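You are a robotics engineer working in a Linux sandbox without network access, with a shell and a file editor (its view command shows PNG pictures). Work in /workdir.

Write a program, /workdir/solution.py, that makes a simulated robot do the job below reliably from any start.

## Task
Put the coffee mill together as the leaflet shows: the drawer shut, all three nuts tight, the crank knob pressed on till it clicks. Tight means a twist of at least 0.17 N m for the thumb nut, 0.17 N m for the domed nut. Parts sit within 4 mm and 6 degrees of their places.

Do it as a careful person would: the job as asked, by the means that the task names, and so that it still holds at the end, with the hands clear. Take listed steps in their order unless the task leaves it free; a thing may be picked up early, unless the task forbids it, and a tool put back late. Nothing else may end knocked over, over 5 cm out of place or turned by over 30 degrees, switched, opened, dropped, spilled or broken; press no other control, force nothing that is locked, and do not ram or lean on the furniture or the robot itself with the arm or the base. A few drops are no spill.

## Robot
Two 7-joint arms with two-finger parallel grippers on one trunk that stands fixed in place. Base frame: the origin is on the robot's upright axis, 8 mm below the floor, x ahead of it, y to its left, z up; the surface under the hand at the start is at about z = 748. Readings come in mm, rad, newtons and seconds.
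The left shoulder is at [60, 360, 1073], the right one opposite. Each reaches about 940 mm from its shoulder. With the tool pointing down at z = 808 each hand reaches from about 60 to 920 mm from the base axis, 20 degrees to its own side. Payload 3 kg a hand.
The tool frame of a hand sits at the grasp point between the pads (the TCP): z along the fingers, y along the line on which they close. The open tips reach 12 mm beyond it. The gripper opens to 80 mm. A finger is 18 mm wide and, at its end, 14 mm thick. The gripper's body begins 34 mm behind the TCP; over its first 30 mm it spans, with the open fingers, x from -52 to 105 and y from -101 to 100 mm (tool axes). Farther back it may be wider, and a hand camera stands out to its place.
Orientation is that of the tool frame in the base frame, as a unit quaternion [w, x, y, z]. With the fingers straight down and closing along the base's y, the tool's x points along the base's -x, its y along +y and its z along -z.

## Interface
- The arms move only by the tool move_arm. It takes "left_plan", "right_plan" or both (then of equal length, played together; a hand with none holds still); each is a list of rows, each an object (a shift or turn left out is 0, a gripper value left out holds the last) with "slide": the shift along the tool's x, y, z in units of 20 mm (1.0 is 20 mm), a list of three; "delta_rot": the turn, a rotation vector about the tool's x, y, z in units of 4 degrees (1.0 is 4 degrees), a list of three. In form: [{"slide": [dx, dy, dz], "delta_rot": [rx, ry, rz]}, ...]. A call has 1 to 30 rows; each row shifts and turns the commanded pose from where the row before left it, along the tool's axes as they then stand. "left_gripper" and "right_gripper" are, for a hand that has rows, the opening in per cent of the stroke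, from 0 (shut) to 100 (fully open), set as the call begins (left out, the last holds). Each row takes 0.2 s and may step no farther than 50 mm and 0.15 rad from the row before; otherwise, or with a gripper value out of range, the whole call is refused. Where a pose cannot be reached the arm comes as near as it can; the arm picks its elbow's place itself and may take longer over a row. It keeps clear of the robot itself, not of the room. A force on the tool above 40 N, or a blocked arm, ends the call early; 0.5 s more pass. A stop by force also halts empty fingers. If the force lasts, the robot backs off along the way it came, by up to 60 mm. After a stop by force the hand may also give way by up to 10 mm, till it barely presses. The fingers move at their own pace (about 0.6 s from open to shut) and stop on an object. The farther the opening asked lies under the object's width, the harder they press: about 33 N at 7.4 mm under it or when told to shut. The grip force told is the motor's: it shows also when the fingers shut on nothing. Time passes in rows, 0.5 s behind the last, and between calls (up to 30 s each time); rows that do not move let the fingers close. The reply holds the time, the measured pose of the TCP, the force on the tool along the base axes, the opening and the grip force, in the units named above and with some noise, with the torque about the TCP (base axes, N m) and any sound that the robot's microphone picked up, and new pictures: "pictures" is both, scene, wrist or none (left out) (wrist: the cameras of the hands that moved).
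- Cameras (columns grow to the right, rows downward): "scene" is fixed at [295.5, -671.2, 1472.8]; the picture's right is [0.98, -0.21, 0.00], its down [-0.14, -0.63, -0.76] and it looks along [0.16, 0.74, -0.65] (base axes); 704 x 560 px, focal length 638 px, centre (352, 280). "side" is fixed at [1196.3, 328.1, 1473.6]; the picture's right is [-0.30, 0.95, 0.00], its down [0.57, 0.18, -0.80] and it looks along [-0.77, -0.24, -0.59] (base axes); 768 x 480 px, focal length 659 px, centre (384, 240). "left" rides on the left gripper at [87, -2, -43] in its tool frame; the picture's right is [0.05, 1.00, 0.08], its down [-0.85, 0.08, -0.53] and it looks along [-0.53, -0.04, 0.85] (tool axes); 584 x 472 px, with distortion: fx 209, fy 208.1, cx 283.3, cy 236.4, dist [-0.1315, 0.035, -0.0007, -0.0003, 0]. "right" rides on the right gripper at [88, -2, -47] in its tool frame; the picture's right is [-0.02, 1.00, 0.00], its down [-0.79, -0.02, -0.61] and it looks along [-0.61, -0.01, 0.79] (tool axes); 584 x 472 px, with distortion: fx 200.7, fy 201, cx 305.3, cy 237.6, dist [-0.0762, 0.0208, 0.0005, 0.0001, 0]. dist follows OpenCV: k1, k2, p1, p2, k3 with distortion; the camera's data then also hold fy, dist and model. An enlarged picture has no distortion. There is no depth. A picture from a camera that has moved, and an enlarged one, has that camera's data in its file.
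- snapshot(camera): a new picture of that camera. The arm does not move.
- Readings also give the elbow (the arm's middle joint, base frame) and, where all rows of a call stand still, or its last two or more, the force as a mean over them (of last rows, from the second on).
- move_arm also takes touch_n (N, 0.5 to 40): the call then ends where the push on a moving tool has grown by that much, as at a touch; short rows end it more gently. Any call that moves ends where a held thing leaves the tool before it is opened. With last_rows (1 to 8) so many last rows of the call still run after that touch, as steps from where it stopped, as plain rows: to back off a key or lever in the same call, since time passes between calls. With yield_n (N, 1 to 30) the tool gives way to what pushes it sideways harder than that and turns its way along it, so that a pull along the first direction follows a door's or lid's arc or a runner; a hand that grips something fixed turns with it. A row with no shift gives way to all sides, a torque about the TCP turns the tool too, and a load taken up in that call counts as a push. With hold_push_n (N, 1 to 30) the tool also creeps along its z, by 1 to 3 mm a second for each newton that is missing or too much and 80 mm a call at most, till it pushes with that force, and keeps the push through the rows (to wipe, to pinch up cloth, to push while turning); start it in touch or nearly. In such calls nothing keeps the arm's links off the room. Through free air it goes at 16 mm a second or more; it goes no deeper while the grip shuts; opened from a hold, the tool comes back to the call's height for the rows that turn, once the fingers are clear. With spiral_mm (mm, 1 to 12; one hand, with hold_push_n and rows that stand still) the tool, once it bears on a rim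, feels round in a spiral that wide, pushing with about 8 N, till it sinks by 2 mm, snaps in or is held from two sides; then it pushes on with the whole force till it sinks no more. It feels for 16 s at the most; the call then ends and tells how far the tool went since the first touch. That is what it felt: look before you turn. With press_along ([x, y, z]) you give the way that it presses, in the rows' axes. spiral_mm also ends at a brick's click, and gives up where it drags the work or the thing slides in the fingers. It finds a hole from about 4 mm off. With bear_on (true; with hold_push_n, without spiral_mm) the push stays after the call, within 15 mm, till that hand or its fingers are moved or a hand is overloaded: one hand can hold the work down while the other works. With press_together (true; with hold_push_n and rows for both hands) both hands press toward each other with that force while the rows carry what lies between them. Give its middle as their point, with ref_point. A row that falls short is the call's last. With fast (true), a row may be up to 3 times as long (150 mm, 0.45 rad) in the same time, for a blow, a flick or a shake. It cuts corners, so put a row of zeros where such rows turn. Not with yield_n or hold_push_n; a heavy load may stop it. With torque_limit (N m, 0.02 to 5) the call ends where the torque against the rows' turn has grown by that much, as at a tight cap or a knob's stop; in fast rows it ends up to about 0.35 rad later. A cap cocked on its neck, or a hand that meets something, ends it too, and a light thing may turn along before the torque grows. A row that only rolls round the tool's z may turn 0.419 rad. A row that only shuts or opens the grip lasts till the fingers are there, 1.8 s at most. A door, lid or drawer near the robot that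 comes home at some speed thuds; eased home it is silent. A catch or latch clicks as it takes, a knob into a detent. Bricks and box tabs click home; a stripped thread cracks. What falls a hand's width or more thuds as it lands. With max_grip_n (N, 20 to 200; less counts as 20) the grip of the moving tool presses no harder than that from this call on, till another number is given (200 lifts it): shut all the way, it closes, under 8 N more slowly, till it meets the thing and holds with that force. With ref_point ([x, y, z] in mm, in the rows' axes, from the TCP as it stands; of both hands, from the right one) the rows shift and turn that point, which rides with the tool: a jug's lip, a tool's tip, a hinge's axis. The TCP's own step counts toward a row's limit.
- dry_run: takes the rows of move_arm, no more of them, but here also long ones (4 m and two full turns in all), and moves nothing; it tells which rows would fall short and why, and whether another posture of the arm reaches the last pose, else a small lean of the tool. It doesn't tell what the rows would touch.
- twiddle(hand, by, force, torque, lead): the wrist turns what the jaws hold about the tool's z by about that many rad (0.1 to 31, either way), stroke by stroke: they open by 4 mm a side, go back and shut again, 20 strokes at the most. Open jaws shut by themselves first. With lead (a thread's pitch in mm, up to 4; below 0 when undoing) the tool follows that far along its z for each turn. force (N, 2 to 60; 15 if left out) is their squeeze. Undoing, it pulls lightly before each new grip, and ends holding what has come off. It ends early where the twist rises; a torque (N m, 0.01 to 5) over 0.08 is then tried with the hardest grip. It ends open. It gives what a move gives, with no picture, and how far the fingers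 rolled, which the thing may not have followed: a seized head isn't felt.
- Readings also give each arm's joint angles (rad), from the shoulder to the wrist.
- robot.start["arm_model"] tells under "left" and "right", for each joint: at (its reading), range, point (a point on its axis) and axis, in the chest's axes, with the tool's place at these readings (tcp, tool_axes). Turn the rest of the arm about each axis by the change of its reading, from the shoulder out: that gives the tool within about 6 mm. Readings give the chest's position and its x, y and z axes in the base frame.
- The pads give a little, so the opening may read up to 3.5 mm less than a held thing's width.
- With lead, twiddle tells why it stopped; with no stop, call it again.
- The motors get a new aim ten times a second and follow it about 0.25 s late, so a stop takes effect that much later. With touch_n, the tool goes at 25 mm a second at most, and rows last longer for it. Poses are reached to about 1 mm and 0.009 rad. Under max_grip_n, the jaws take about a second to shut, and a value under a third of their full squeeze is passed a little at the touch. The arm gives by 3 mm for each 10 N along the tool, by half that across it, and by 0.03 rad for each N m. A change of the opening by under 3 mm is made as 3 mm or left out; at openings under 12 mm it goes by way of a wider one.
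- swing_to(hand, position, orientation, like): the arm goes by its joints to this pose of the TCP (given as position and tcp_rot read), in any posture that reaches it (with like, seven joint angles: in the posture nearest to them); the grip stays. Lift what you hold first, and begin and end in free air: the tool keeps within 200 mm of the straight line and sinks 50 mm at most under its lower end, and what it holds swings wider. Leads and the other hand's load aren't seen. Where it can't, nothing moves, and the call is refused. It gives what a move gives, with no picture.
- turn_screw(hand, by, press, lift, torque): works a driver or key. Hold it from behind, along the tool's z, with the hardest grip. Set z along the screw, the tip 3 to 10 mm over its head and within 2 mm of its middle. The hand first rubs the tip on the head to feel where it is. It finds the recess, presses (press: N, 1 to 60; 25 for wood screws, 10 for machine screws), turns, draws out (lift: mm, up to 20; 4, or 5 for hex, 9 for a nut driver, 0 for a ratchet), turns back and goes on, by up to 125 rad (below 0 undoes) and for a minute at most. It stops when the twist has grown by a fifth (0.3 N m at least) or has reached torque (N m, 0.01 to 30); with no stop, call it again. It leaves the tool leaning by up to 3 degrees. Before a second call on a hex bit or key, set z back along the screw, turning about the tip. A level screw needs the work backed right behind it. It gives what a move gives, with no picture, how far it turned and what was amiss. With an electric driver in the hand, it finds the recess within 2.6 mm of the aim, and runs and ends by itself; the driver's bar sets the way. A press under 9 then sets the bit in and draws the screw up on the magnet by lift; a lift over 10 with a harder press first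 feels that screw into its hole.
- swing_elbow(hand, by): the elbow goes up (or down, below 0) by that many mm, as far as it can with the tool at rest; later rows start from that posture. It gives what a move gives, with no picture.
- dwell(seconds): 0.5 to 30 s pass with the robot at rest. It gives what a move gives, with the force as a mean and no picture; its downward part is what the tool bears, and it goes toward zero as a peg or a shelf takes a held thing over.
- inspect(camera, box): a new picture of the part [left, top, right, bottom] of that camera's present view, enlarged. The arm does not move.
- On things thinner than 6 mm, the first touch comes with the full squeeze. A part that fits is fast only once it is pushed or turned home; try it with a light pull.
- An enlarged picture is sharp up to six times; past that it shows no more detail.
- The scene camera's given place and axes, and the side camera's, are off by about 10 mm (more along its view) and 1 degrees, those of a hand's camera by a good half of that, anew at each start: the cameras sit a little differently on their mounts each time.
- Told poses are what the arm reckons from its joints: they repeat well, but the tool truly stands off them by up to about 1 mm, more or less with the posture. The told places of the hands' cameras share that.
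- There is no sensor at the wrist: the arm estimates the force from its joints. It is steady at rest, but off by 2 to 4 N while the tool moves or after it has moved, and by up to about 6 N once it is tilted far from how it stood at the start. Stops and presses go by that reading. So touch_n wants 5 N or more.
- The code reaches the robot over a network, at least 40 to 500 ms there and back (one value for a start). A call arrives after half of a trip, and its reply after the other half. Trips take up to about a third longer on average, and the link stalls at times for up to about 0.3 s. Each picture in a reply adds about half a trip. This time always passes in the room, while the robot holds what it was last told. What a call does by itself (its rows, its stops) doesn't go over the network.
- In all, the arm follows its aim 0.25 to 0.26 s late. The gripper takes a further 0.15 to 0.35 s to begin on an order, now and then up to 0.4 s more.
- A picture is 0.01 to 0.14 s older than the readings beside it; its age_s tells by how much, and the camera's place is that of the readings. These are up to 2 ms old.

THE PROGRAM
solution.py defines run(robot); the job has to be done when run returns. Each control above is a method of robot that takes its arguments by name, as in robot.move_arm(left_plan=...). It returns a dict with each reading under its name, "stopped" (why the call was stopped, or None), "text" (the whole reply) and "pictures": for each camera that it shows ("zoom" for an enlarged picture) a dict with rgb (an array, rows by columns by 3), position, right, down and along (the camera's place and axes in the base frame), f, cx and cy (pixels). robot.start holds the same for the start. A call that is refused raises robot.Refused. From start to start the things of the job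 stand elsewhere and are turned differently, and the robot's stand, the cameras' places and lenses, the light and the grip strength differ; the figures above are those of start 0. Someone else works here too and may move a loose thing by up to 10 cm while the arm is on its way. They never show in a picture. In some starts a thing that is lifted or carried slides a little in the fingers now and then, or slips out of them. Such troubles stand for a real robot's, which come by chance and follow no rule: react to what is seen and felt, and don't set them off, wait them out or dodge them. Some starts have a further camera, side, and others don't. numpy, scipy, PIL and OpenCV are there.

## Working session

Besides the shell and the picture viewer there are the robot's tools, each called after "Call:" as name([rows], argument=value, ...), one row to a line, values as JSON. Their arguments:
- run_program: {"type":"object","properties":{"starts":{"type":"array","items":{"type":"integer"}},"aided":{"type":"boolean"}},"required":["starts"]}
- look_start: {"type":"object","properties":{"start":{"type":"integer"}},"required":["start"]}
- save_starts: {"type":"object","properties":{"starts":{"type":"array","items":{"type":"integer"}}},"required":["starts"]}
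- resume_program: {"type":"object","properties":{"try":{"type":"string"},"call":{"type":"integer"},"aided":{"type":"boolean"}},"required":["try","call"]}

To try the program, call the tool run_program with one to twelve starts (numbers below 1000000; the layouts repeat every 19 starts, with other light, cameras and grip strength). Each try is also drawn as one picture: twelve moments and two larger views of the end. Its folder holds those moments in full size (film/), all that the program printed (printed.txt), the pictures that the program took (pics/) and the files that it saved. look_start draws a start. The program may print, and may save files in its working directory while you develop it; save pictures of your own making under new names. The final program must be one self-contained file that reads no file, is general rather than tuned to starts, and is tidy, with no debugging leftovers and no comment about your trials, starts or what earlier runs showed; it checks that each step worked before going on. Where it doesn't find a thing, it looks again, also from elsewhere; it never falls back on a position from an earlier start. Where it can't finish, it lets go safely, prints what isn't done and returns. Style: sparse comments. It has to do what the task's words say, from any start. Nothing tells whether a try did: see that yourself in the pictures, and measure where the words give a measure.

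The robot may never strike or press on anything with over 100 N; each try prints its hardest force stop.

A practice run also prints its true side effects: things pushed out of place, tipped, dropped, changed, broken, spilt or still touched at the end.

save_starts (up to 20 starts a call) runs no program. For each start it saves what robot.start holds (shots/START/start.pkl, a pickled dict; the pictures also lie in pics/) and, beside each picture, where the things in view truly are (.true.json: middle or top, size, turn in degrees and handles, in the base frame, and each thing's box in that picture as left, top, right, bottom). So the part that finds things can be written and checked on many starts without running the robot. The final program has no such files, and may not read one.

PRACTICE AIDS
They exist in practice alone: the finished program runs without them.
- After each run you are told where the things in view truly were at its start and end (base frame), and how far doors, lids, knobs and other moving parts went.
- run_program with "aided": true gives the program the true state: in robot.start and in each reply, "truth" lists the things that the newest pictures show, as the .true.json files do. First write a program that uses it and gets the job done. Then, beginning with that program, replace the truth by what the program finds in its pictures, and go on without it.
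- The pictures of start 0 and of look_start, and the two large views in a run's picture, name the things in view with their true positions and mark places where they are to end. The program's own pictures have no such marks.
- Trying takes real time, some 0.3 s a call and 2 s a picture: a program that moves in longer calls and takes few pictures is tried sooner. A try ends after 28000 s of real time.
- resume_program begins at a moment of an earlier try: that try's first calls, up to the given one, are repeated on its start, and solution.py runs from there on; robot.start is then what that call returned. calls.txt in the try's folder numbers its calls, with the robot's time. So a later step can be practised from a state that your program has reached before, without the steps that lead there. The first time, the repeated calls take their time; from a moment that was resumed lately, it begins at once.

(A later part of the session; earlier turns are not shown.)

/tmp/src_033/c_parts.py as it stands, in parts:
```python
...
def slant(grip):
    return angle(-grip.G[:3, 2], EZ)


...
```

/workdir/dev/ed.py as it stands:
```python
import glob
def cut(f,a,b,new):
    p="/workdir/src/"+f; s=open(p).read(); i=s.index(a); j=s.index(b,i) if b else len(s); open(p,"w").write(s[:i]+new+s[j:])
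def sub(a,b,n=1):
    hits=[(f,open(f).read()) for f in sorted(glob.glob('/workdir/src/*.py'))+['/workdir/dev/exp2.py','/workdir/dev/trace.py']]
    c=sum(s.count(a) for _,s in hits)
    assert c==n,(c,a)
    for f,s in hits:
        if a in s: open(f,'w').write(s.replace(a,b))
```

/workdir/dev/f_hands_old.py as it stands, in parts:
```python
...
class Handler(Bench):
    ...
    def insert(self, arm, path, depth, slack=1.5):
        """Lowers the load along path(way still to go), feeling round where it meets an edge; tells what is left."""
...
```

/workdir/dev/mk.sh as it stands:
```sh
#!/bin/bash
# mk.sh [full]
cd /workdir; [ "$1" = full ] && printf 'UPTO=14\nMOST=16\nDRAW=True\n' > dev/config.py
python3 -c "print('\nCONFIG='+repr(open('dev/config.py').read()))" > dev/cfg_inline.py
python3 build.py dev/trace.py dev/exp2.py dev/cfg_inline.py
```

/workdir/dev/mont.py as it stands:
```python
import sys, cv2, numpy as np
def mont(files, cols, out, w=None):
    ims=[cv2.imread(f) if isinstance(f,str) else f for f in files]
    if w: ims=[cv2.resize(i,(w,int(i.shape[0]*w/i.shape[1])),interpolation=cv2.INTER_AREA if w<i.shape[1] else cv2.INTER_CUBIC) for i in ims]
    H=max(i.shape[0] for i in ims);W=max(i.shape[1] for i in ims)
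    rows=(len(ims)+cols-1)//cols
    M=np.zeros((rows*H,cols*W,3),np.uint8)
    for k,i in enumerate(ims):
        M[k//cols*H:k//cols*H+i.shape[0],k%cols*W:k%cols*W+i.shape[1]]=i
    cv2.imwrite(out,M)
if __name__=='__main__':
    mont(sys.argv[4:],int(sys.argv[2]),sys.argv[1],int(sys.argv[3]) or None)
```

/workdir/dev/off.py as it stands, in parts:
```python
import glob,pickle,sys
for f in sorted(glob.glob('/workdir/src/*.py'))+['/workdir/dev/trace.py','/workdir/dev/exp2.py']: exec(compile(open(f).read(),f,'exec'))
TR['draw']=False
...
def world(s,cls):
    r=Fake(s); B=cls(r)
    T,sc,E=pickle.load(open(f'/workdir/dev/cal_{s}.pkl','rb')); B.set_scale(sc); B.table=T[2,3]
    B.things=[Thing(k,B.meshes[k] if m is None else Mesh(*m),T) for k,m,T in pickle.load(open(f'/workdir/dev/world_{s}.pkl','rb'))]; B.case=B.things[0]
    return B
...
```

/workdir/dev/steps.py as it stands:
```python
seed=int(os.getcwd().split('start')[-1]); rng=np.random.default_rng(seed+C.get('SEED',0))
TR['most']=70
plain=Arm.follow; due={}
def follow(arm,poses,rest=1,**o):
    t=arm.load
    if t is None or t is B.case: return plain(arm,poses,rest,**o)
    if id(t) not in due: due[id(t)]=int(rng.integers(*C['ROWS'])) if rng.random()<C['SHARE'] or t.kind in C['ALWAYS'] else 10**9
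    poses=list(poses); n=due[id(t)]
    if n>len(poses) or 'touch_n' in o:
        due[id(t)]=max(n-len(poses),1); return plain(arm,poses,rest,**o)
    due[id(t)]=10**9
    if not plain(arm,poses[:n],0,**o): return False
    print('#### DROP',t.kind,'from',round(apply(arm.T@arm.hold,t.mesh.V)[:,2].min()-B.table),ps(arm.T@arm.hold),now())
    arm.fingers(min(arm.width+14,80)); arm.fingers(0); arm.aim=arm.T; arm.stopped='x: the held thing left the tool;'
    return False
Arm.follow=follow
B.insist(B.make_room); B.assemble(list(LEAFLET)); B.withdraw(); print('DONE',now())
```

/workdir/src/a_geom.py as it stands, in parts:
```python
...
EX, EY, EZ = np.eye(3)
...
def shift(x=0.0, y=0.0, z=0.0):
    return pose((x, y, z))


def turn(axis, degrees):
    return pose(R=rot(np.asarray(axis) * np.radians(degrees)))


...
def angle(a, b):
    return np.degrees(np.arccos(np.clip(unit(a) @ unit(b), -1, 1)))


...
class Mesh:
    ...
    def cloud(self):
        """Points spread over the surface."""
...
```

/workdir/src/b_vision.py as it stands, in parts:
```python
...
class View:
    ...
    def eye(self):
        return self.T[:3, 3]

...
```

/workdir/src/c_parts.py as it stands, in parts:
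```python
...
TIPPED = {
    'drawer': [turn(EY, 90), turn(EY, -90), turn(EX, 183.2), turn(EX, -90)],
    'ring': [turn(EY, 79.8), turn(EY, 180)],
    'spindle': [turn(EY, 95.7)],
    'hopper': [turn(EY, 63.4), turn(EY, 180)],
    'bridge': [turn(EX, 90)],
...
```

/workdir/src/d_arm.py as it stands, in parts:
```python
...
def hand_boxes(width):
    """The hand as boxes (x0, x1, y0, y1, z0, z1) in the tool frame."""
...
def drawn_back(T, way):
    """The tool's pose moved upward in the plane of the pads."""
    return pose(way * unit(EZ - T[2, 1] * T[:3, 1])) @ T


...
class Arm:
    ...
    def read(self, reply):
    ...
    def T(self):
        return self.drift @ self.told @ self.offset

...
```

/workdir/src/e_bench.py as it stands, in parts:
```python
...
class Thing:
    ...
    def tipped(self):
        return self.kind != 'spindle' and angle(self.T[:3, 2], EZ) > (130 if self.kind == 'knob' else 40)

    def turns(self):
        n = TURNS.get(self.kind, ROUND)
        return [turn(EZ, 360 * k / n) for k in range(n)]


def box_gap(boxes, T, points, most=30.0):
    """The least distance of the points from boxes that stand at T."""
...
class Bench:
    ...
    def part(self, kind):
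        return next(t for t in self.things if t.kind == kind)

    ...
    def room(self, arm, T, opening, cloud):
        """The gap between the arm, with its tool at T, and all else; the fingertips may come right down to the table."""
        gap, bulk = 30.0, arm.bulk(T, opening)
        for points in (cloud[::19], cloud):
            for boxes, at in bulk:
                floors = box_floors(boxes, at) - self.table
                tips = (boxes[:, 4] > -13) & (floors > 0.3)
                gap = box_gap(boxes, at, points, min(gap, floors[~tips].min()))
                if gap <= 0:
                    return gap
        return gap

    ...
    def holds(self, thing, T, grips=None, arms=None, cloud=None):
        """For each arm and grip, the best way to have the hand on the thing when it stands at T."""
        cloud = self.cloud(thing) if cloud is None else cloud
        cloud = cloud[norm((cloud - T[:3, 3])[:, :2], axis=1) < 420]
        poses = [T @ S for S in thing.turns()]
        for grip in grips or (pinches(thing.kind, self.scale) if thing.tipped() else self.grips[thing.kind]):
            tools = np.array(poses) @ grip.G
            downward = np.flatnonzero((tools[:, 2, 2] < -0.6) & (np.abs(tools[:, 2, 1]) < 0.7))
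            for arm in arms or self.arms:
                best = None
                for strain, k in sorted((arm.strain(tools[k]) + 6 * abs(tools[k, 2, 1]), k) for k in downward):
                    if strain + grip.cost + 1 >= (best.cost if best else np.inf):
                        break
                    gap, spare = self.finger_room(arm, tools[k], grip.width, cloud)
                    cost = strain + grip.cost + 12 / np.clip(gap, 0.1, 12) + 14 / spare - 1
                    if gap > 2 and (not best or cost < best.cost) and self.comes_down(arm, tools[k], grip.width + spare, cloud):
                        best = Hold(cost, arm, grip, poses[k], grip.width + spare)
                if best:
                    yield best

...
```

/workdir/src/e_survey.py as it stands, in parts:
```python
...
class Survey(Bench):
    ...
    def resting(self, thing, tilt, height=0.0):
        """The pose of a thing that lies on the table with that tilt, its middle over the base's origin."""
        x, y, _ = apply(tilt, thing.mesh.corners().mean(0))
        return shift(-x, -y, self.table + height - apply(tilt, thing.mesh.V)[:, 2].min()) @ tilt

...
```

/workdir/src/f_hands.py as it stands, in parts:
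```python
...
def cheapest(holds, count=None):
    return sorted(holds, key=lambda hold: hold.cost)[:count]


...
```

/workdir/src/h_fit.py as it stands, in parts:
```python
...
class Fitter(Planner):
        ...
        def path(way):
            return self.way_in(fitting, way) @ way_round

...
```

```bash
cd /workdir && cat dev/steps_drop.py; for r in 039_start35 061_start145; do f=runs/$r/log.txt; n=$(grep -n "see lid.*tilt 1[23]" $f | head -1 | cut -d: -f1); sed -n "$((n-2)),$((n+24))p" $f | grep -v "swung\|elbow\|saved" | cut -c1-170; echo; done
```

```text
seed=int(os.getcwd().split('start')[-1]); rng=np.random.default_rng(seed+C.get('SEED',0))
TR['most']=999
def throw(t,want):
    picks=B.uncover(t); pick=picks[0]
    if want>50:
        leaning=[h for h in picks if angle(-(h.T@h.grip.G)[:3,2],EZ)>35]
        if leaning: pick=leaning[0]
    B.take(t,pick); a=pick.arm; cloud=B.cloud(t); best=None
    for spot in B.spots(t,cloud,[a])[:2]:
        for k in range(400):
            d=rng.normal(size=2); T=tool_pose((*spot,B.table+110+(60 if t.kind=='spindle' else 0)),a.easy_yaw(spot)+rng.uniform(-90,90),np.r_[unit(d)*np.radians(rng.uniform(20,48)),0])
            e=abs(angle((T@a.hold)[:3,2],EZ)-want)+(30*abs((T@a.hold)[2,0]) if t.kind in ('bridge','crank','lid') else 0)
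            if (not best or e<best[0]) and a.strain(T)<9 and B.room(a,T,60,cloud)>15 and B.reaches(a,T): best=e,T
    B.travel(a,best[1]); t.T=a.T@a.hold; a.fingers(min(a.width+30,80)); a.rows([STILL]*8)
    raise Trouble('thrown')
for kind,want in C['KINDS'][seed]:
    t=B.part(kind); f=next(f for f in LEAFLET if f.kind==kind); print('#### ',kind,now())
    try:
        for k in range(3):
            try: throw(t,want)
            except Trouble as e:
                print(e); B.lost+=e.things; B.insist(B.recover)
                if str(e)=='thrown': break
        print('## lies',kind,ps(t.T),true(kind,B,t))
        B.insist(B.fetch,t,f); a=[a for a in B.arms if a.load][0]; B.check_hold(a); print('## got',kind,true(kind,B,t),now())
        B.insist(B.unload)
    except Exception as e:
        print('## GAVE UP',kind,now(),traceback.format_exc()[-400:]); B.lost=[]
        try: B.free_hands(); B.lost=[]; B.unload()
        except Exception as e: print('## stuck',e); break
  other sleeve [('[668.7  251.27 742.91] yaw 156.6 tilt 90.0', np.float64(0.38))]
 find lid [([506.0, -170.0], 0.64), ([507.0, -173.0], 0.58), ([508.0, -177.0], 0.55)]
  see lid [ 505.35 -169.25  731.41] yaw -171.4 tilt 132.0 0.72 0.0
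push lid right [ 505.35 -169.25  731.41] yaw -171.4 tilt 132.0 [ 0.15 -0.99  0.  ] [(np.float64(15.72925160521379), np.float64(3.145850321042758)), (np.float64(47.1877548
  other sleeve [('[664.27 241.39 742.91] yaw 157.3 tilt 90.0', np.float64(0.36))]
 find lid [([506.0, -191.0], 0.39), ([510.0, -196.0], 0.38)]
  see lid [ 502.92 -199.02  776.87] yaw -172.3 tilt 134.5 0.37 0.0
 find lid []
 find lid [([213.0, 84.0], 0.43), ([209.0, 86.0], 0.4), ([213.0, 84.0], 0.39)]
  see lid [220.48 -14.33 758.29] yaw 131.4 tilt 180.0 0.12 0.0
  see lid [ 505.98 -198.25  776.79] yaw -172.4 tilt 134.5 0.34 0.0
  see lid [287.68  75.33 781.43] yaw 14.5 tilt 160.6 0.34 0.0
  see lid [302.7   85.12 781.74] yaw 14.0 tilt 161.0 0.33 0.0
 find lid []
 find lid [([687.0, 349.0], 0.47), ([511.0, -189.0], 0.43), ([510.0, -172.0], 0.36)]
  see lid [686.53 355.35 735.53] yaw -76.9 tilt 16.1 0.47 0.0
found no way to get at the lid; trying again
!! TROUBLE t=1097 n=554 mount>put_on>fetch>get_at 
 find lid [([606.0, 266.0], 0.42), ([708.0, 286.0], 0.41), ([694.0, 346.0], 0.37)]
  see lid [602.27 262.4  776.88] yaw -31.5 tilt 134.5 0.31 0.0
  see lid [689.98 324.56 776.69] yaw 102.5 tilt 134.5 0.37 0.0
  see lid [688.01 332.28 776.66] yaw 102.4 tilt 134.5 0.36 0.0
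  see lid [700.74 271.76 776.74] yaw 102.4 tilt 134.5 0.39 0.0
  see lid [692.99 315.8  776.72] yaw 102.3 tilt 134.5 0.35 0.0
  see lid [701.12 281.03 776.67] yaw 102.4 tilt 134.5 0.31 0.0
 find lid [([619.0, 256.0], 0.49), ([598.0, 269.0], 0.48)]

 find lid [([551.0, -187.0], 0.63), ([554.0, -189.0], 0.54), ([550.0, -178.0], 0.52)]
  see lid [ 550.36 -186.85  747.07] yaw -69.3 tilt 132.0 0.7 0.0
push lid right [ 550.36 -186.85  747.07] yaw -69.3 tilt 132.0 [0.94 0.35 0.  ] [(np.float64(15.62013221016781), np.float64(3.1240264420335624)), (np.float64(46.8603966305
 find lid [([560.0, -183.0], 0.63), ([548.0, -188.0], 0.46), ([543.0, -195.0], 0.46)]
  see lid [ 560.91 -182.37  736.99] yaw -69.6 tilt 85.7 0.68 0.0
push lid right [ 560.91 -182.37  736.99] yaw -69.6 tilt 85.7 [0.94 0.35 0.  ] [(np.float64(19.34544243906811), np.float64(3.869088487813622)), (55, np.float64(3.869088487
 find lid [([545.0, -189.0], 0.74), ([544.0, -190.0], 0.58), ([547.0, -197.0], 0.48)]
  see lid [ 544.09 -188.94  749.88] yaw -69.3 tilt 0.0 0.73 0.0
take lid right 1.0 lean 0 open 14 t=953 n=461
  see lid [ 543.66 -189.21  749.86] yaw -69.1 tilt 0.0 0.62 0.0
  see lid [ 543.5  -188.94  749.85] yaw -69.2 tilt 0.0 0.63 0.0
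  width 12.1 12.1 27.5 z -0.4
   > 974.5 left left hand out of reach, approached as far as the arm can: row 1
  inhand [-0.41  0.26 -0.31] yaw -0.1 tilt 0.8 0.7 12.1 vs grip [ 0.08  0.12 -0.27] yaw 0.5 tilt 0.8
  mill [-0.24  0.18 -0.04] yaw -0.0 tilt 0.0 0.69
  mill [-0.07  0.03 -0.2 ] yaw 0.0 tilt 0.0 0.7
  inhand [ 0.08 -0.22 -0.42] yaw -0.2 tilt 0.3 0.72 12.1 vs grip [ 0.44 -0.02 -0.02] yaw 0.6 tilt 1.1
  down to 0.32 [-0.19  0.36] [ 1.4 -2.   2.2] t=995 n=485
  mill [-0.04  0.06 -0.2 ] yaw -0.0 tilt 0.0 0.7
  over lid [ -0.26   0.81 137.63] yaw 0.4 tilt 0.8 [0.71, 0.71, 0.71, 0.72, 0.3] 
 mounted lid [0.5  0.85 0.82] t=1000 n=491
take lid left 1.0 lean 0 open 14 t=1000 n=491
   > 1012.5 right right hand out of reach, approached as far as the arm can: row 1
```

```bash
cd /workdir && cat > /tmp/e.py <<'E'
import sys; sys.path.insert(0,'/workdir/dev')
from ed import *
sub("""        return self.kind != 'spindle' and angle(self.T[:3, 2], EZ) > (130 if self.kind == 'knob' else 40)
""","""        \"\"\"Whether it lies so that its usual grips are of no use.\"\"\"
        return angle(self.T[:3, 2], EZ) > {'spindle': 180, 'knob': 130, 'hopper': 75}.get(self.kind, 40)
""")
sub("(floors > 0.3)","(floors > -0.4)")
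E
python3 /tmp/e.py; cat > /tmp/t.py <<'E'
exec(open('/workdir/dev/off.py').read())
B=world(3,Job); B.ground=cv2.convexHull(np.float32(B.cloud()[:,:2]))
for kind,tips in TIPPED.items():
    if kind not in B.grips: continue
    t=B.part(kind); T0=t.T
    for tilt in tips:
        t.T=shift(520,150)@turn(EZ,30)@B.resting(t,tilt)
        H=cheapest(B.holds(t,t.T,cloud=np.zeros((0,3))))
        def gap(h): return min(box_gap(hand_boxes(h.opening),drawn_back(h.T@h.grip.G,w),t.cloud()) for w in range(0,40,2))
        g=[gap(h) for h in H]
        print(kind,round(angle(t.T[:3,2],EZ)),len(H),'bad',sum(x<1.5 for x in g),[(round(slant(h.grip)),round(float(x),1)) for h,x in list(zip(H,g))[:5]], sorted({round(slant(h.grip)) for h,x in zip(H,g) if x<1.5}))
    t.T=T0
E
python3 /tmp/t.py
```

```text
drawer 90 0 bad 0 [] []
drawer 90 0 bad 0 [] []
drawer 177 24 bad 0 [(165, 2.8), (165, 6.8), (165, 2.8), (165, 6.8), (160, 2.8)] []
drawer 90 86 bad 0 [(90, 6.8), (90, 6.8), (90, 6.8), (90, 6.8), (85, 6.8)] []
ring 80 121 bad 0 [(80, 6.8), (80, 6.8), (80, 6.8), (80, 6.8), (85, 6.8)] []
ring 180 24 bad 0 [(165, 6.9), (165, 6.9), (165, 6.8), (165, 6.8), (165, 6.9)] []
spindle 96 9 bad 0 [(96, 7.2), (96, 7.2), (96, 7.2), (96, 7.2), (76, 7.3)] []
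hopper 63 35 bad 30 [(54, 0.0), (54, 0.0), (54, 0.0), (54, 0.0), (47, 0.0)] [33, 36, 41, 47, 54]
hopper 180 56 bad 0 [(165, 6.0), (165, 6.4), (165, 6.4), (165, 6.1), (165, 6.1)] []
bridge 90 0 bad 0 [] []
thumb nut 90 104 bad 0 [(90, 6.7), (90, 6.7), (90, 6.7), (90, 6.7), (95, 6.7)] []
thumb nut 180 24 bad 0 [(165, 6.7), (165, 6.7), (165, 6.7), (165, 6.7), (165, 6.7)] []
lid 132 0 bad 0 [] []
lid 134 0 bad 0 [] []
lid 180 0 bad 0 [] []
lid 83 0 bad 0 [] []
lid 150 0 bad 0 [] []
lid 150 0 bad 0 [] []
sleeve 90 99 bad 0 [(90, 6.8), (90, 6.8), (90, 6.8), (90, 6.8), (95, 6.8)] []
setting ring 90 111 bad 0 [(90, 7.0), (90, 7.0), (90, 7.0), (90, 7.0), (95, 7.0)] []
setting ring 90 181 bad 0 [(90, 7.0), (90, 7.0), (95, 7.0), (95, 7.0), (85, 7.0)] []
setting ring 90 184 bad 0 [(90, 6.8), (90, 6.8), (95, 6.8), (95, 6.8), (90, 6.8)] []
crank 90 34 bad 10 [(90, 1.2), (90, 6.8), (90, 6.8), (90, 1.2), (85, 1.1)] [70, 75, 80, 85, 90]
crank 90 28 bad 10 [(90, 6.8), (90, 1.2), (90, 1.2), (90, 6.8), (85, 6.8)] [70, 75, 80, 85, 90]
crank 170 51 bad 0 [(165, 7.0), (165, 7.0), (165, 7.0), (165, 7.0), (160, 7.0)] []
domed nut 90 104 bad 0 [(90, 6.8), (90, 6.8), (90, 6.8), (90, 6.8), (95, 6.8)] []
domed nut 139 94 bad 0 [(140, 6.8), (140, 6.8), (140, 6.8), (140, 6.8), (135, 6.8)] []
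knob 79 14 bad 0 [(79, 6.6), (79, 6.6), (79, 6.6), (79, 6.6), (99, 6.6)] []
knob 99 11 bad 0 [(99, 6.6), (99, 6.6), (99, 6.6), (99, 6.6), (79, 6.6)] []
knob 125 5 bad 0 [(99, 6.6), (99, 6.6), (99, 6.6), (79, 6.6), (99, 6.6)] []
knob 180 52 bad 0 [(165, 6.9), (165, 6.9), (165, 6.8), (165, 6.8), (165, 6.9)] []
```

```bash
cd /workdir && cat > /tmp/t.py <<'E'
exec(open('/workdir/dev/off.py').read())
B=world(3,Job); B.ground=cv2.convexHull(np.float32(B.cloud()[:,:2]))
t=B.part('hopper')
for tilt in (np.eye(4),TIPPED['hopper'][0]):
  for yaw in (30,120,200):
    t.T=shift(520,150)@turn(EZ,yaw)@B.resting(t,tilt)
    H=cheapest(B.holds(t,t.T,cloud=np.zeros((0,3))))
    print(yaw,len(H))
    for h in [h for h in H if h.grip.exact][:7]:
        T=h.T@h.grip.G
        print('  ',h.arm.side,round(h.cost,1),round(slant(h.grip)),'round',round(np.degrees(np.arctan2(h.T[2,0],h.T[2,1]))),'lean',round(angle(-T[:3,2],EZ)),[round(float(box_gap(hand_boxes(h.opening),drawn_back(T,w),t.cloud())),1) for w in range(0,40,6)])
    if tilt[2,2]>.9: break
E
python3 /tmp/t.py
```

```text
30 12
   right 8.5 33 round 0 lean 33 [6.0, 3.5, 3.5, 3.5, 4.4, 8.2, 13.3]
   left 8.5 33 round 0 lean 33 [6.0, 3.5, 3.5, 3.5, 4.4, 8.2, 13.3]
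   left 8.5 33 round 0 lean 33 [6.0, 3.5, 3.5, 3.5, 4.4, 8.2, 13.3]
   right 8.6 33 round 0 lean 33 [6.0, 3.5, 3.5, 3.5, 4.2, 8.2, 13.3]
   left 9.9 36 round 0 lean 36 [5.3, 3.8, 3.4, 3.5, 4.3, 7.6, 12.5]
   right 9.9 36 round 0 lean 36 [5.3, 3.8, 3.4, 3.5, 4.2, 7.4, 12.6]
   right 9.9 36 round 0 lean 36 [5.2, 3.8, 3.5, 3.3, 4.2, 7.4, 12.4]
30 35
   left 6.5 36 round -60 lean 37 [5.3, 4.1, 0.9, 0.9, 0.0, 0.0, 2.3]
   left 6.5 36 round 60 lean 37 [5.3, 4.1, 0.9, 0.9, 0.0, 0.0, 2.3]
   left 7.8 33 round 0 lean 30 [6.0, 3.5, 3.5, 3.5, 4.2, 8.2, 13.3]
   right 8.2 36 round 45 lean 31 [5.2, 3.6, 1.7, 1.4, 0.1, 1.5, 5.7]
   left 8.6 36 round -75 lean 45 [5.2, 4.3, 0.9, 0.1, 0.0, 0.0, 0.0]
   left 9.1 36 round 60 lean 37 [5.3, 4.1, 0.9, 0.9, 0.0, 0.0, 2.3]
   right 9.1 36 round -15 lean 29 [5.2, 3.5, 3.0, 3.0, 3.4, 6.6, 11.4]
120 35
   left 6.5 36 round 60 lean 37 [5.3, 4.1, 0.9, 0.9, 0.0, 0.0, 2.3]
   right 6.6 36 round -60 lean 37 [5.3, 4.1, 0.9, 0.9, 0.0, 0.0, 2.3]
   left 7.2 36 round -30 lean 28 [5.3, 3.5, 2.4, 2.4, 1.6, 4.6, 8.8]
   right 7.6 36 round 30 lean 28 [5.3, 3.5, 2.4, 2.4, 1.6, 4.6, 8.8]
   right 7.7 36 round -30 lean 28 [5.3, 3.5, 2.4, 2.4, 1.6, 4.6, 8.8]
   right 8.3 33 round 0 lean 30 [6.0, 3.5, 3.5, 3.5, 4.2, 8.2, 13.3]
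   left 8.4 33 round 30 lean 37 [5.9, 3.5, 2.4, 1.5, 1.8, 5.0, 9.4]
200 22
   right 6.4 36 round -60 lean 37 [5.3, 4.1, 0.9, 0.9, 0.0, 0.0, 2.3]
   left 6.4 36 round -60 lean 37 [5.3, 4.1, 0.9, 0.9, 0.0, 0.0, 2.3]
   right 6.5 36 round 60 lean 37 [5.3, 4.1, 0.9, 0.9, 0.0, 0.0, 2.3]
   left 6.9 36 round 30 lean 28 [5.3, 3.5, 2.4, 2.4, 1.6, 4.6, 8.8]
   right 7.8 33 round 0 lean 30 [6.0, 3.5, 3.5, 3.5, 4.2, 8.2, 13.3]
   left 7.8 33 round 0 lean 30 [6.0, 3.5, 3.5, 3.5, 4.2, 8.2, 13.3]
```

```bash
cd /workdir && cat > /tmp/e.py <<'E'
import sys; sys.path.insert(0,'/workdir/dev')
from ed import *
sub("""        poses = [T @ S for S in thing.turns()]
        for grip in""","""        poses = [T @ S for S in thing.turns()]
        if thing.kind == 'hopper' and 0.2 < T[2, 2] < 0.8:  # on its side, it is taken by its upper wall
            poses = [P for P in poses if P[2, 1] > 3 * abs(P[2, 0])]
        for grip in""")
E
python3 /tmp/e.py; python3 /tmp/t.py | tail -17; cp dev/steps_drop.py dev/steps.py; sed -i 's/^for kind,want in/B.insist(B.make_room)\nfor kind,want in/' dev/steps.py
cat > dev/config.py <<'E'
UPTO=14
MOST=70
DRAW=False
EXEC=1
KINDS={152:[('hopper',70),('ring',85),('domed nut',90),('crank',90),('hopper',90),('lid',90)],
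153:[('hopper',65),('domed nut',93),('ring',93),('lid',70),('bridge',90),('crank',70)],
154:[('hopper',93),('lid',93),('domed nut',80),('ring',70),('knob',120),('setting ring',90)],
157:[('hopper',75),('crank',93),('lid',80),('ring',93),('domed nut',93),('bridge',80)],
163:[('ring',93),('hopper',80),('lid',60),('domed nut',70),('drawer',90),('crank',93)],
164:[('domed nut',93),('hopper',93),('ring',60),('bridge',93),('lid',93),('spindle',60)],
166:[('lid',93),('hopper',60),('crank',80),('domed nut',93),('drawer',70),('knob',140)],
167:[('bridge',70),('hopper',93),('ring',80),('lid',85),('spindle',90),('domed nut',93)]}
E
dev/mk.sh
```

```text
   right 9.9 33 round 15 lean 32 [6.0, 3.4, 3.0, 3.0, 3.2, 7.4, 12.2]
   right 13.3 36 round 15 lean 29 [5.2, 3.5, 3.0, 3.0, 3.4, 6.6, 11.4]
120 26
   right 7.7 36 round 15 lean 29 [5.2, 3.5, 3.0, 3.0, 3.4, 6.6, 11.4]
   left 7.7 36 round 15 lean 29 [5.2, 3.5, 3.0, 3.0, 3.4, 6.6, 11.4]
   left 7.8 36 round -15 lean 29 [5.2, 3.5, 3.0, 3.0, 3.4, 6.6, 11.4]
   right 8.3 36 round -15 lean 29 [5.2, 3.5, 3.0, 3.0, 3.4, 6.6, 11.4]
   right 8.3 33 round 0 lean 30 [6.0, 3.5, 3.5, 3.5, 4.2, 8.2, 13.3]
   left 8.6 33 round 0 lean 30 [6.0, 3.5, 3.5, 3.5, 4.2, 8.2, 13.3]
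   right 8.7 36 round -15 lean 29 [5.2, 3.5, 3.0, 3.0, 3.4, 6.6, 11.4]
200 17
   right 7.5 36 round -15 lean 29 [5.2, 3.5, 3.0, 3.0, 3.4, 6.6, 11.4]
   left 7.5 36 round -15 lean 29 [5.2, 3.5, 3.0, 3.0, 3.4, 6.6, 11.4]
   left 7.5 36 round 15 lean 29 [5.2, 3.5, 3.0, 3.0, 3.4, 6.6, 11.4]
   right 7.5 36 round 15 lean 29 [5.2, 3.5, 3.0, 3.0, 3.4, 6.6, 11.4]
   right 7.8 33 round 0 lean 30 [6.0, 3.5, 3.5, 3.5, 4.2, 8.2, 13.3]
   left 7.8 33 round 0 lean 30 [6.0, 3.5, 3.5, 3.5, 4.2, 8.2, 13.3]
2787 lines
```

Call:
run_program(starts=[152,153,154,157,163,164,166,167], aided=true)

```text
start 152: the program ran to its end; ended at 1023 s after 599 calls; force stops 0; side effects: wj mill lid on the floor; picture: runs/077_start152/film.png
truly, at the start (base frame, mm): mill case middle [518.0, 129.0, 829.0], turned -87.0 degrees; grounds drawer middle [349.0, 480.0, 771.0], turned 56.0 degrees; burr ring middle [494.0, 494.0, 764.0], turned -21.0 degrees; burr spindle middle [474.0, 357.0, 818.0], turned 75.0 degrees; bean hopper middle [331.0, 234.0, 771.0], turned -78.0 degrees; bridge bar middle [586.0, -109.0, 765.0], turned -116.0 degrees; half lid middle [371.0, -138.0, 760.0], turned -104.0 degrees; half lid middle [730.0, -178.0, 760.0], turned -74.0 degrees; spacer sleeve middle [336.0, -11.0, 754.0], turned 142.0 degrees; setting ring middle [647.0, 134.0, 752.0], turned -1.0 degrees; crank arm middle [301.0, 41.0, 760.0], turned -98.0 degrees; thumb nut middle [667.0, 73.0, 754.0], turned 68.0 degrees; thumb nut middle [616.0, -193.0, 754.0], turned 39.0 degrees; domed nut middle [665.0, -218.0, 757.0], turned 74.0 degrees; crank knob middle [476.0, -273.0, 762.0], turned -137.0 degrees; parts rest middle [563.0, -98.0, 754.0], turned -116.0 degrees
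truly, at the end (base frame, mm): mill case middle [537.0, 127.0, 829.0], turned -72.0 degrees; grounds drawer middle [349.0, 480.0, 771.0], turned 56.0 degrees; burr ring middle [588.0, 447.0, 764.0], turned -15.0 degrees; burr spindle middle [474.0, 357.0, 818.0], turned 75.0 degrees; bean hopper middle [312.0, 220.0, 771.0], turned -45.0 degrees; bridge bar middle [586.0, -109.0, 765.0], turned -116.0 degrees; half lid middle [81.0, -251.0, 20.0], turned -16.0 degrees; half lid middle [372.0, -142.0, 760.0], turned -30.0 degrees; spacer sleeve middle [336.0, -11.0, 754.0], turned 142.0 degrees; setting ring middle [443.0, -67.0, 752.0], turned -60.0 degrees; crank arm middle [492.0, 484.0, 760.0], turned -30.0 degrees; thumb nut middle [667.0, 73.0, 754.0], turned 68.0 degrees; thumb nut middle [616.0, -193.0, 754.0], turned 39.0 degrees; domed nut middle [457.0, -188.0, 757.0], turned 98.0 degrees; crank knob middle [476.0, -273.0, 762.0], turned -137.0 degrees; parts rest middle [563.0, -98.0, 754.0], turned -116.0 degrees

start 153: the program ran to its end; ended at 1093 s after 675 calls; force stops 0; side effects: none; picture: runs/077_start153/film.png
truly, at the start (base frame, mm): mill case middle [610.0, 125.0, 822.0], turned -95.0 degrees; grounds drawer middle [584.0, 478.0, 766.0], turned -170.0 degrees; burr ring middle [789.0, 188.0, 759.0], turned -124.0 degrees; burr spindle middle [560.0, 317.0, 811.0], turned 86.0 degrees; bean hopper middle [445.0, 126.0, 766.0], turned -29.0 degrees; bridge bar middle [718.0, -79.0, 760.0], turned -87.0 degrees; half lid middle [542.0, -227.0, 755.0], turned 30.0 degrees; half lid middle [477.0, -8.0, 755.0], turned 3.0 degrees; spacer sleeve middle [771.0, 118.0, 749.0], turned -163.0 degrees; setting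 ring middle [461.0, -62.0, 747.0], turned 29.0 degrees; crank arm middle [779.0, -23.0, 755.0], turned -57.0 degrees; thumb nut middle [565.0, -37.0, 749.0], turned 109.0 degrees; thumb nut middle [426.0, 237.0, 749.0], turned 125.0 degrees; domed nut middle [716.0, -251.0, 752.0], turned -141.0 degrees; crank knob middle [457.0, -261.0, 757.0], turned -90.0 degrees; spindle holder middle [641.0, 341.0, 754.0], turned -127.0 degrees
truly, at the end (base frame, mm):

start 154: the program ran to its end; ended at 872 s after 520 calls; force stops 0; side effects: none; picture: runs/077_start154/film.png
truly, at the start (base frame, mm): mill case middle [587.0, 279.0, 817.0], turned 17.0 degrees; grounds drawer middle [388.0, 633.0, 757.0], turned 137.0 degrees; burr ring middle [619.0, 422.0, 750.0], turned -173.0 degrees; burr spindle middle [583.0, 497.0, 806.0], turned 70.0 degrees; bean hopper middle [303.0, 387.0, 758.0], turned 23.0 degrees; bridge bar middle [615.0, -17.0, 751.0], turned -90.0 degrees; half lid middle [350.0, -90.0, 746.0], turned 45.0 degrees; half lid middle [422.0, 60.0, 746.0], turned -24.0 degrees; spacer sleeve middle [321.0, 90.0, 740.0], turned 125.0 degrees; setting ring middle [372.0, 276.0, 737.0], turned -105.0 degrees; crank arm middle [606.0, -191.0, 746.0], turned -116.0 degrees; thumb nut middle [438.0, 199.0, 740.0], turned -102.0 degrees; thumb nut middle [324.0, -2.0, 740.0], turned -59.0 degrees; domed nut middle [363.0, 184.0, 743.0], turned 23.0 degrees; crank knob middle [617.0, 155.0, 748.0], turned -8.0 degrees; spindle holder middle [506.0, 453.0, 745.0], turned -30.0 degrees
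truly, at the end (base frame, mm): mill case middle [588.0, 280.0, 817.0], turned -28.0 degrees; grounds drawer middle [388.0, 633.0, 757.0], turned 137.0 degrees; burr ring middle [432.0, 520.0, 750.0], turned 122.0 degrees; burr spindle middle [583.0, 497.0, 806.0], turned 70.0 degrees; bean hopper middle [551.0, 604.0, 758.0], turned 89.0 degrees; bridge bar middle [615.0, -17.0, 751.0], turned -90.0 degrees; half lid middle [352.0, -92.0, 746.0], turned 47.0 degrees; half lid middle [420.0, 29.0, 746.0], turned 1.0 degrees; spacer sleeve middle [321.0, 90.0, 740.0], turned 125.0 degrees; setting ring middle [445.0, 363.0, 737.0], turned 150.0 degrees; crank arm middle [606.0, -191.0, 746.0], turned -116.0 degrees; thumb nut middle [438.0, 199.0, 740.0], turned -102.0 degrees; thumb nut middle [324.0, -2.0, 740.0], turned -59.0 degrees; domed nut middle [395.0, 124.0, 743.0], turned 112.0 degrees; crank knob middle [514.0, -105.0, 747.0], turned 158.0 degrees; spindle holder middle [506.0, 453.0, 745.0], turned -30.0 degrees

start 157: the program ran to its end; ended at 640 s after 428 calls; force stops 0; side effects: none; picture: runs/077_start157/film.png
truly, at the start (base frame, mm): mill case middle [557.0, 62.0, 819.0], turned 22.0 degrees; grounds drawer middle [466.0, 265.0, 759.0], turned -46.0 degrees; burr ring middle [485.0, 464.0, 752.0], turned 44.0 degrees; burr spindle middle [643.0, 383.0, 808.0], turned -39.0 degrees; bean hopper middle [624.0, 503.0, 759.0], turned -94.0 degrees; bridge bar middle [633.0, -176.0, 752.0], turned -96.0 degrees; half lid middle [390.0, -334.0, 747.0], turned -109.0 degrees; half lid middle [540.0, -349.0, 747.0], turned 69.0 degrees; spacer sleeve middle [400.0, -28.0, 742.0], turned -178.0 degrees; setting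 ring middle [506.0, -96.0, 739.0], turned 6.0 degrees; crank arm middle [766.0, 61.0, 748.0], turned -64.0 degrees; thumb nut middle [568.0, -56.0, 742.0], turned -109.0 degrees; thumb nut middle [407.0, 122.0, 742.0], turned -41.0 degrees; domed nut middle [666.0, -374.0, 745.0], turned 118.0 degrees; crank knob middle [766.0, -33.0, 749.0], turned 119.0 degrees; parts rest middle [607.0, -173.0, 741.0], turned -96.0 degrees
truly, at the end (base frame, mm): mill case middle [558.0, 119.0, 819.0], turned 37.0 degrees; grounds drawer middle [466.0, 265.0, 759.0], turned -46.0 degrees; burr ring middle [516.0, 436.0, 752.0], turned 141.0 degrees; burr spindle middle [643.0, 383.0, 808.0], turned -39.0 degrees; bean hopper middle [637.0, 521.0, 759.0], turned -83.0 degrees; bridge bar middle [732.0, -259.0, 739.0], turned -120.0 degrees; half lid middle [468.0, -260.0, 747.0], turned -30.0 degrees; half lid middle [540.0, -349.0, 747.0], turned 69.0 degrees; spacer sleeve middle [400.0, -28.0, 742.0], turned -178.0 degrees; setting ring middle [506.0, -96.0, 739.0], turned 6.0 degrees; crank arm middle [755.0, 304.0, 748.0], turned -60.0 degrees; thumb nut middle [568.0, -56.0, 742.0], turned -109.0 degrees; thumb nut middle [407.0, 122.0, 742.0], turned -41.0 degrees; domed nut middle [660.0, -320.0, 745.0], turned 30.0 degrees; crank knob middle [766.0, -33.0, 749.0], turned 119.0 degrees; parts rest middle [607.0, -173.0, 741.0], turned -96.0 degrees

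start 163: the program ran to its end; ended at 1848 s after 1097 calls; force stops 0; side effects: none; picture: runs/077_start163/film.png
truly, at the start (base frame, mm): mill case middle [608.0, 129.0, 822.0], turned -65.0 degrees; grounds drawer middle [617.0, 444.0, 762.0], turned -167.0 degrees; burr ring middle [779.0, 169.0, 755.0], turned 173.0 degrees; burr spindle middle [803.0, 331.0, 811.0], turned -14.0 degrees; bean hopper middle [580.0, 277.0, 762.0], turned 74.0 degrees; bridge bar middle [664.0, -121.0, 755.0], turned 63.0 degrees; half lid middle [451.0, -315.0, 750.0], turned 177.0 degrees; half lid middle [730.0, -341.0, 750.0], turned -19.0 degrees; spacer sleeve middle [553.0, -106.0, 745.0], turned -16.0 degrees; setting ring middle [772.0, -113.0, 742.0], turned -87.0 degrees; crank arm middle [780.0, 12.0, 751.0], turned -4.0 degrees; thumb nut middle [750.0, 72.0, 745.0], turned 150.0 degrees; thumb nut middle [525.0, -47.0, 745.0], turned 87.0 degrees; domed nut middle [526.0, -206.0, 747.0], turned -96.0 degrees; crank knob middle [471.0, -77.0, 752.0], turned -126.0 degrees; parts rest middle [660.0, -114.0, 744.0], turned -91.0 degrees
truly, at the end (base frame, mm): mill case middle [608.0, 129.0, 822.0], turned -65.0 degrees; grounds drawer middle [699.0, 393.0, 783.0], turned -61.0 degrees; burr ring middle [457.0, -176.0, 755.0], turned 120.0 degrees; burr spindle middle [803.0, 331.0, 811.0], turned -14.0 degrees; bean hopper middle [612.0, 303.0, 762.0], turned 104.0 degrees; bridge bar middle [664.0, -121.0, 755.0], turned 63.0 degrees; half lid middle [480.0, -296.0, 750.0], turned -91.0 degrees; half lid middle [730.0, -341.0, 750.0], turned -19.0 degrees; spacer sleeve middle [553.0, -106.0, 745.0], turned -16.0 degrees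; setting ring middle [772.0, -113.0, 742.0], turned -87.0 degrees; crank arm middle [684.0, -249.0, 751.0], turned -150.0 degrees; thumb nut middle [696.0, 315.0, 745.0], turned 120.0 degrees; thumb nut middle [525.0, -47.0, 745.0], turned 87.0 degrees; domed nut middle [600.0, -285.0, 747.0], turned -153.0 degrees; crank knob middle [471.0, -77.0, 752.0], turned -126.0 degrees; parts rest middle [660.0, -114.0, 744.0], turned -91.0 degrees

start 164: the program ran to its end; ended at 2490 s after 1217 calls; force stops 0; side effects: none; picture: runs/077_start164/film.png
truly, at the start (base frame, mm): mill case middle [550.0, 185.0, 831.0], turned -87.0 degrees; grounds drawer middle [542.0, 532.0, 773.0], turned -9.0 degrees; burr ring middle [514.0, 414.0, 766.0], turned -89.0 degrees; burr spindle middle [682.0, 266.0, 820.0], turned -83.0 degrees; bean hopper middle [374.0, 242.0, 773.0], turned -25.0 degrees; bridge bar middle [620.0, -31.0, 767.0], turned -116.0 degrees; half lid middle [317.0, -182.0, 762.0], turned 162.0 degrees; half lid middle [462.0, -164.0, 762.0], turned -114.0 degrees; spacer sleeve middle [657.0, 95.0, 756.0], turned -15.0 degrees; setting ring middle [724.0, -166.0, 753.0], turned 10.0 degrees; crank arm middle [623.0, -166.0, 762.0], turned -55.0 degrees; thumb nut middle [374.0, -31.0, 756.0], turned 74.0 degrees; thumb nut middle [441.0, 94.0, 756.0], turned 145.0 degrees; domed nut middle [318.0, 77.0, 759.0], turned 68.0 degrees; crank knob middle [431.0, -2.0, 764.0], turned -79.0 degrees; parts rest middle [609.0, -23.0, 756.0], turned -98.0 degrees
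truly, at the end (base frame, mm): mill case middle [550.0, 185.0, 831.0], turned -87.0 degrees; grounds drawer middle [542.0, 532.0, 773.0], turned -9.0 degrees; burr ring middle [591.0, 755.0, 775.0], turned -177.0 degrees; burr spindle middle [745.0, 229.0, 759.0], turned 169.0 degrees; bean hopper middle [337.0, 39.0, 773.0], turned -53.0 degrees; bridge bar middle [443.0, -151.0, 753.0], turned -90.0 degrees; half lid middle [312.0, -141.0, 762.0], turned -179.0 degrees; half lid middle [479.0, 388.0, 762.0], turned -90.0 degrees; spacer sleeve middle [657.0, 95.0, 756.0], turned -15.0 degrees; setting ring middle [724.0, -166.0, 753.0], turned 10.0 degrees; crank arm middle [623.0, -166.0, 762.0], turned -55.0 degrees; thumb nut middle [539.0, -176.0, 756.0], turned 36.0 degrees; thumb nut middle [441.0, 94.0, 756.0], turned 145.0 degrees; domed nut middle [360.0, -55.0, 759.0], turned -45.0 degrees; crank knob middle [431.0, -2.0, 764.0], turned -79.0 degrees; leaflet middle [851.0, 250.0, 881.0], turned -89.0 degrees

start 166: the program ran to its end; ended at 1389 s after 655 calls; force stops 0; side effects: none; picture: runs/077_start166/film.png
truly, at the start (base frame, mm): mill case middle [628.0, 105.0, 817.0], turned 39.0 degrees; grounds drawer middle [555.0, 347.0, 757.0], turned -12.0 degrees; burr ring middle [696.0, 363.0, 750.0], turned 96.0 degrees; burr spindle middle [380.0, 267.0, 806.0], turned -179.0 degrees; bean hopper middle [457.0, 124.0, 757.0], turned -93.0 degrees; bridge bar middle [682.0, -81.0, 750.0], turned -89.0 degrees; half lid middle [539.0, -244.0, 745.0], turned 164.0 degrees; half lid middle [877.0, -125.0, 745.0], turned -41.0 degrees; spacer sleeve middle [803.0, -31.0, 740.0], turned 61.0 degrees; setting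 ring middle [455.0, -18.0, 737.0], turned -144.0 degrees; crank arm middle [520.0, -103.0, 746.0], turned 102.0 degrees; thumb nut middle [442.0, -122.0, 740.0], turned 23.0 degrees; thumb nut middle [726.0, -237.0, 740.0], turned 69.0 degrees; domed nut middle [643.0, -333.0, 743.0], turned 55.0 degrees; crank knob middle [777.0, -336.0, 747.0], turned 62.0 degrees; spindle holder middle [679.0, 278.0, 745.0], turned -84.0 degrees
truly, at the end (base frame, mm): mill case middle [605.0, 104.0, 817.0], turned -65.0 degrees; grounds drawer middle [443.0, 17.0, 757.0], turned -29.0 degrees; burr ring middle [696.0, 363.0, 750.0], turned 96.0 degrees; burr spindle middle [380.0, 267.0, 806.0], turned -179.0 degrees; bean hopper middle [468.0, 220.0, 757.0], turned -109.0 degrees; bridge bar middle [682.0, -81.0, 750.0], turned -89.0 degrees; half lid middle [623.0, -237.0, 745.0], turned -90.0 degrees; half lid middle [877.0, -125.0, 745.0], turned -41.0 degrees; spacer sleeve middle [803.0, -31.0, 740.0], turned 61.0 degrees; setting ring middle [421.0, 125.0, 737.0], turned -150.0 degrees; crank arm middle [504.0, -115.0, 746.0], turned -90.0 degrees; thumb nut middle [417.0, -152.0, 740.0], turned 71.0 degrees; thumb nut middle [726.0, -237.0, 740.0], turned 69.0 degrees; domed nut middle [695.0, -320.0, 743.0], turned 51.0 degrees; crank knob middle [950.0, -241.0, 747.0], turned -43.0 degrees; parts rest middle [656.0, -81.0, 739.0], turned -89.0 degrees

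start 167: the program ran to its end; ended at 967 s after 563 calls; force stops 0; side effects: none; picture: runs/077_start167/film.png
truly, at the start (base frame, mm): mill case middle [535.0, 180.0, 818.0], turned -66.0 degrees; grounds drawer middle [426.0, 335.0, 761.0], turned 79.0 degrees; burr ring middle [663.0, 472.0, 755.0], turned 140.0 degrees; burr spindle middle [665.0, 365.0, 807.0], turned 16.0 degrees; bean hopper middle [462.0, 465.0, 762.0], turned 102.0 degrees; bridge bar middle [637.0, 38.0, 756.0], turned -78.0 degrees; half lid middle [595.0, -167.0, 750.0], turned -124.0 degrees; half lid middle [448.0, -97.0, 750.0], turned 137.0 degrees; spacer sleeve middle [659.0, 210.0, 745.0], turned -33.0 degrees; setting ring middle [391.0, 86.0, 742.0], turned 130.0 degrees; crank arm middle [736.0, -155.0, 751.0], turned -61.0 degrees; thumb nut middle [444.0, 117.0, 745.0], turned -115.0 degrees; thumb nut middle [481.0, 35.0, 745.0], turned -107.0 degrees; domed nut middle [707.0, -189.0, 748.0], turned 127.0 degrees; crank knob middle [348.0, -8.0, 752.0], turned -47.0 degrees; spindle holder middle [543.0, 389.0, 750.0], turned -46.0 degrees
truly, at the end (base frame, mm): mill case middle [533.0, 220.0, 818.0], turned -80.0 degrees; grounds drawer middle [385.0, 233.0, 761.0], turned 0.0 degrees; burr ring middle [697.0, 172.0, 755.0], turned 30.0 degrees; burr spindle middle [648.0, 449.0, 748.0], turned -30.0 degrees; bean hopper middle [456.0, 471.0, 762.0], turned 131.0 degrees; bridge bar middle [421.0, 4.0, 742.0], turned -120.0 degrees; half lid middle [595.0, -167.0, 750.0], turned -124.0 degrees; half lid middle [517.0, -130.0, 750.0], turned -150.0 degrees; spacer sleeve middle [515.0, -40.0, 745.0], turned 24.0 degrees; setting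 ring middle [391.0, 86.0, 742.0], turned 130.0 degrees; crank arm middle [736.0, -155.0, 751.0], turned -61.0 degrees; thumb nut middle [444.0, 117.0, 745.0], turned -115.0 degrees; thumb nut middle [534.0, 34.0, 745.0], turned -106.0 degrees; domed nut middle [456.0, -68.0, 748.0], turned -21.0 degrees; crank knob middle [344.0, -13.0, 752.0], turned -110.0 degrees; parts rest middle [611.0, 33.0, 746.0], turned -78.0 degrees
```

```bash
cd /workdir; for f in runs/077_*/log.txt; do echo "== $f"; grep -h "^## \|trying again" $f | sed -e 's/yaw [-0-9.]* //g' -e 's/; trying again//' -e 's/^## got \(.*\) T:.*n=/   got n=/' -e 's/^## lies \(.*\) \[.*\] tilt \([0-9.]*\) T: .* tilt/\1 \2 true/' | cut -c1-110 | uniq -c | sed 's/^ *1 //' ; done
```

```text
== runs/077_start152/log.txt
hopper 0.0 true 0
   got n=167
ring 0.0 true 0
   got n=213
domed nut 139.0 true 139
   got n=321
crank 0.0 true 0
   got n=385
hopper 63.4 true 63
   got n=432
lid 83.0 true 0
found no way to get at the lid
   got n=592
== runs/077_start153/log.txt
hopper 63.4 true 63
     10 found no way to take the hopper
## GAVE UP hopper t=247 n=147 Traceback (most recent call last):
domed nut 90.0 true 90
   got n=220
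ring 180.0 true 180
found no way to take the ring
   got n=532
lid 0.0 true 0
   got n=576
bridge 2.6 true 178
   got n=623
## lies crank [ 650.09 -169.3   743.85] tilt 0.0 
## got crank  t=1076 n=667
== runs/077_start154/log.txt
hopper 63.4 true 63
   got n=169
lid 0.0 true 2
   got n=219
domed nut 139.0 true 139
   got n=328
ring 79.8 true 80
   got n=390
knob 78.9 true 79
   got n=460
setting ring 0.0 true 180
   got n=513
== runs/077_start157/log.txt
hopper 63.4 true 63
   got n=146
crank 0.0 true 0
   got n=190
lid 0.0 true 0
   got n=236
ring 0.0 true 0
   got n=302
domed nut 90.0 true 90
   got n=377
bridge 0.0 true 0
   got n=421
== runs/077_start163/log.txt
ring 0.0 true 0
the ring is not where it was
   got n=158
hopper 63.4 true 63
   got n=203
      3 the left arm stopped: out of reach
lid 132.0 true 131
   got n=296
domed nut 90.0 true 90
   got n=369
drawer 90.0 true 90
     10 found no way to get at the drawer
## GAVE UP drawer t=1690 n=1002 Traceback (most recent call last):
crank 90.0 true 90
the fingers met something by the crank
   got n=1090
== runs/077_start164/log.txt
domed nut 90.0 true 90
   got n=186
hopper 0.0 true 0
   got n=231
the ring is nowhere to be seen
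ring 82.7 true 80
      7 the ring is not where it was
the ring is nowhere to be seen
the ring is not where it was
found no way to get at the ring
## GAVE UP ring t=1366 n=850 Traceback (most recent call last):
bridge 0.0 true 0
   got n=918
lid 21.0 true 21
   got n=964
spindle 95.7 true 96
     10 found no way to get at the spindle
## GAVE UP spindle t=2452 n=1213 Traceback (most recent call last):
== runs/077_start166/log.txt
the case is not yet where it was to go
lid 0.0 true 0
   got n=189
hopper 63.4 true 63
   got n=231
crank 88.0 true 90
the fingers met something by the crank
   got n=327
domed nut 0.0 true 0
   got n=372
drawer 0.0 true 0
   got n=465
knob 97.6 true 79
      2 the knob is not where it was
      8 found no way to get at the knob
## GAVE UP knob t=1350 n=651 Traceback (most recent call last):
== runs/077_start167/log.txt
bridge 0.0 true 180
   got n=203
hopper 0.0 true 0
   got n=249
ring 79.8 true 80
   got n=319
lid 132.0 true 131
   got n=393
spindle 95.7 true 96
the left arm stopped: the held thing left the tool
   got n=478
domed nut 90.0 true 90
   got n=556
```

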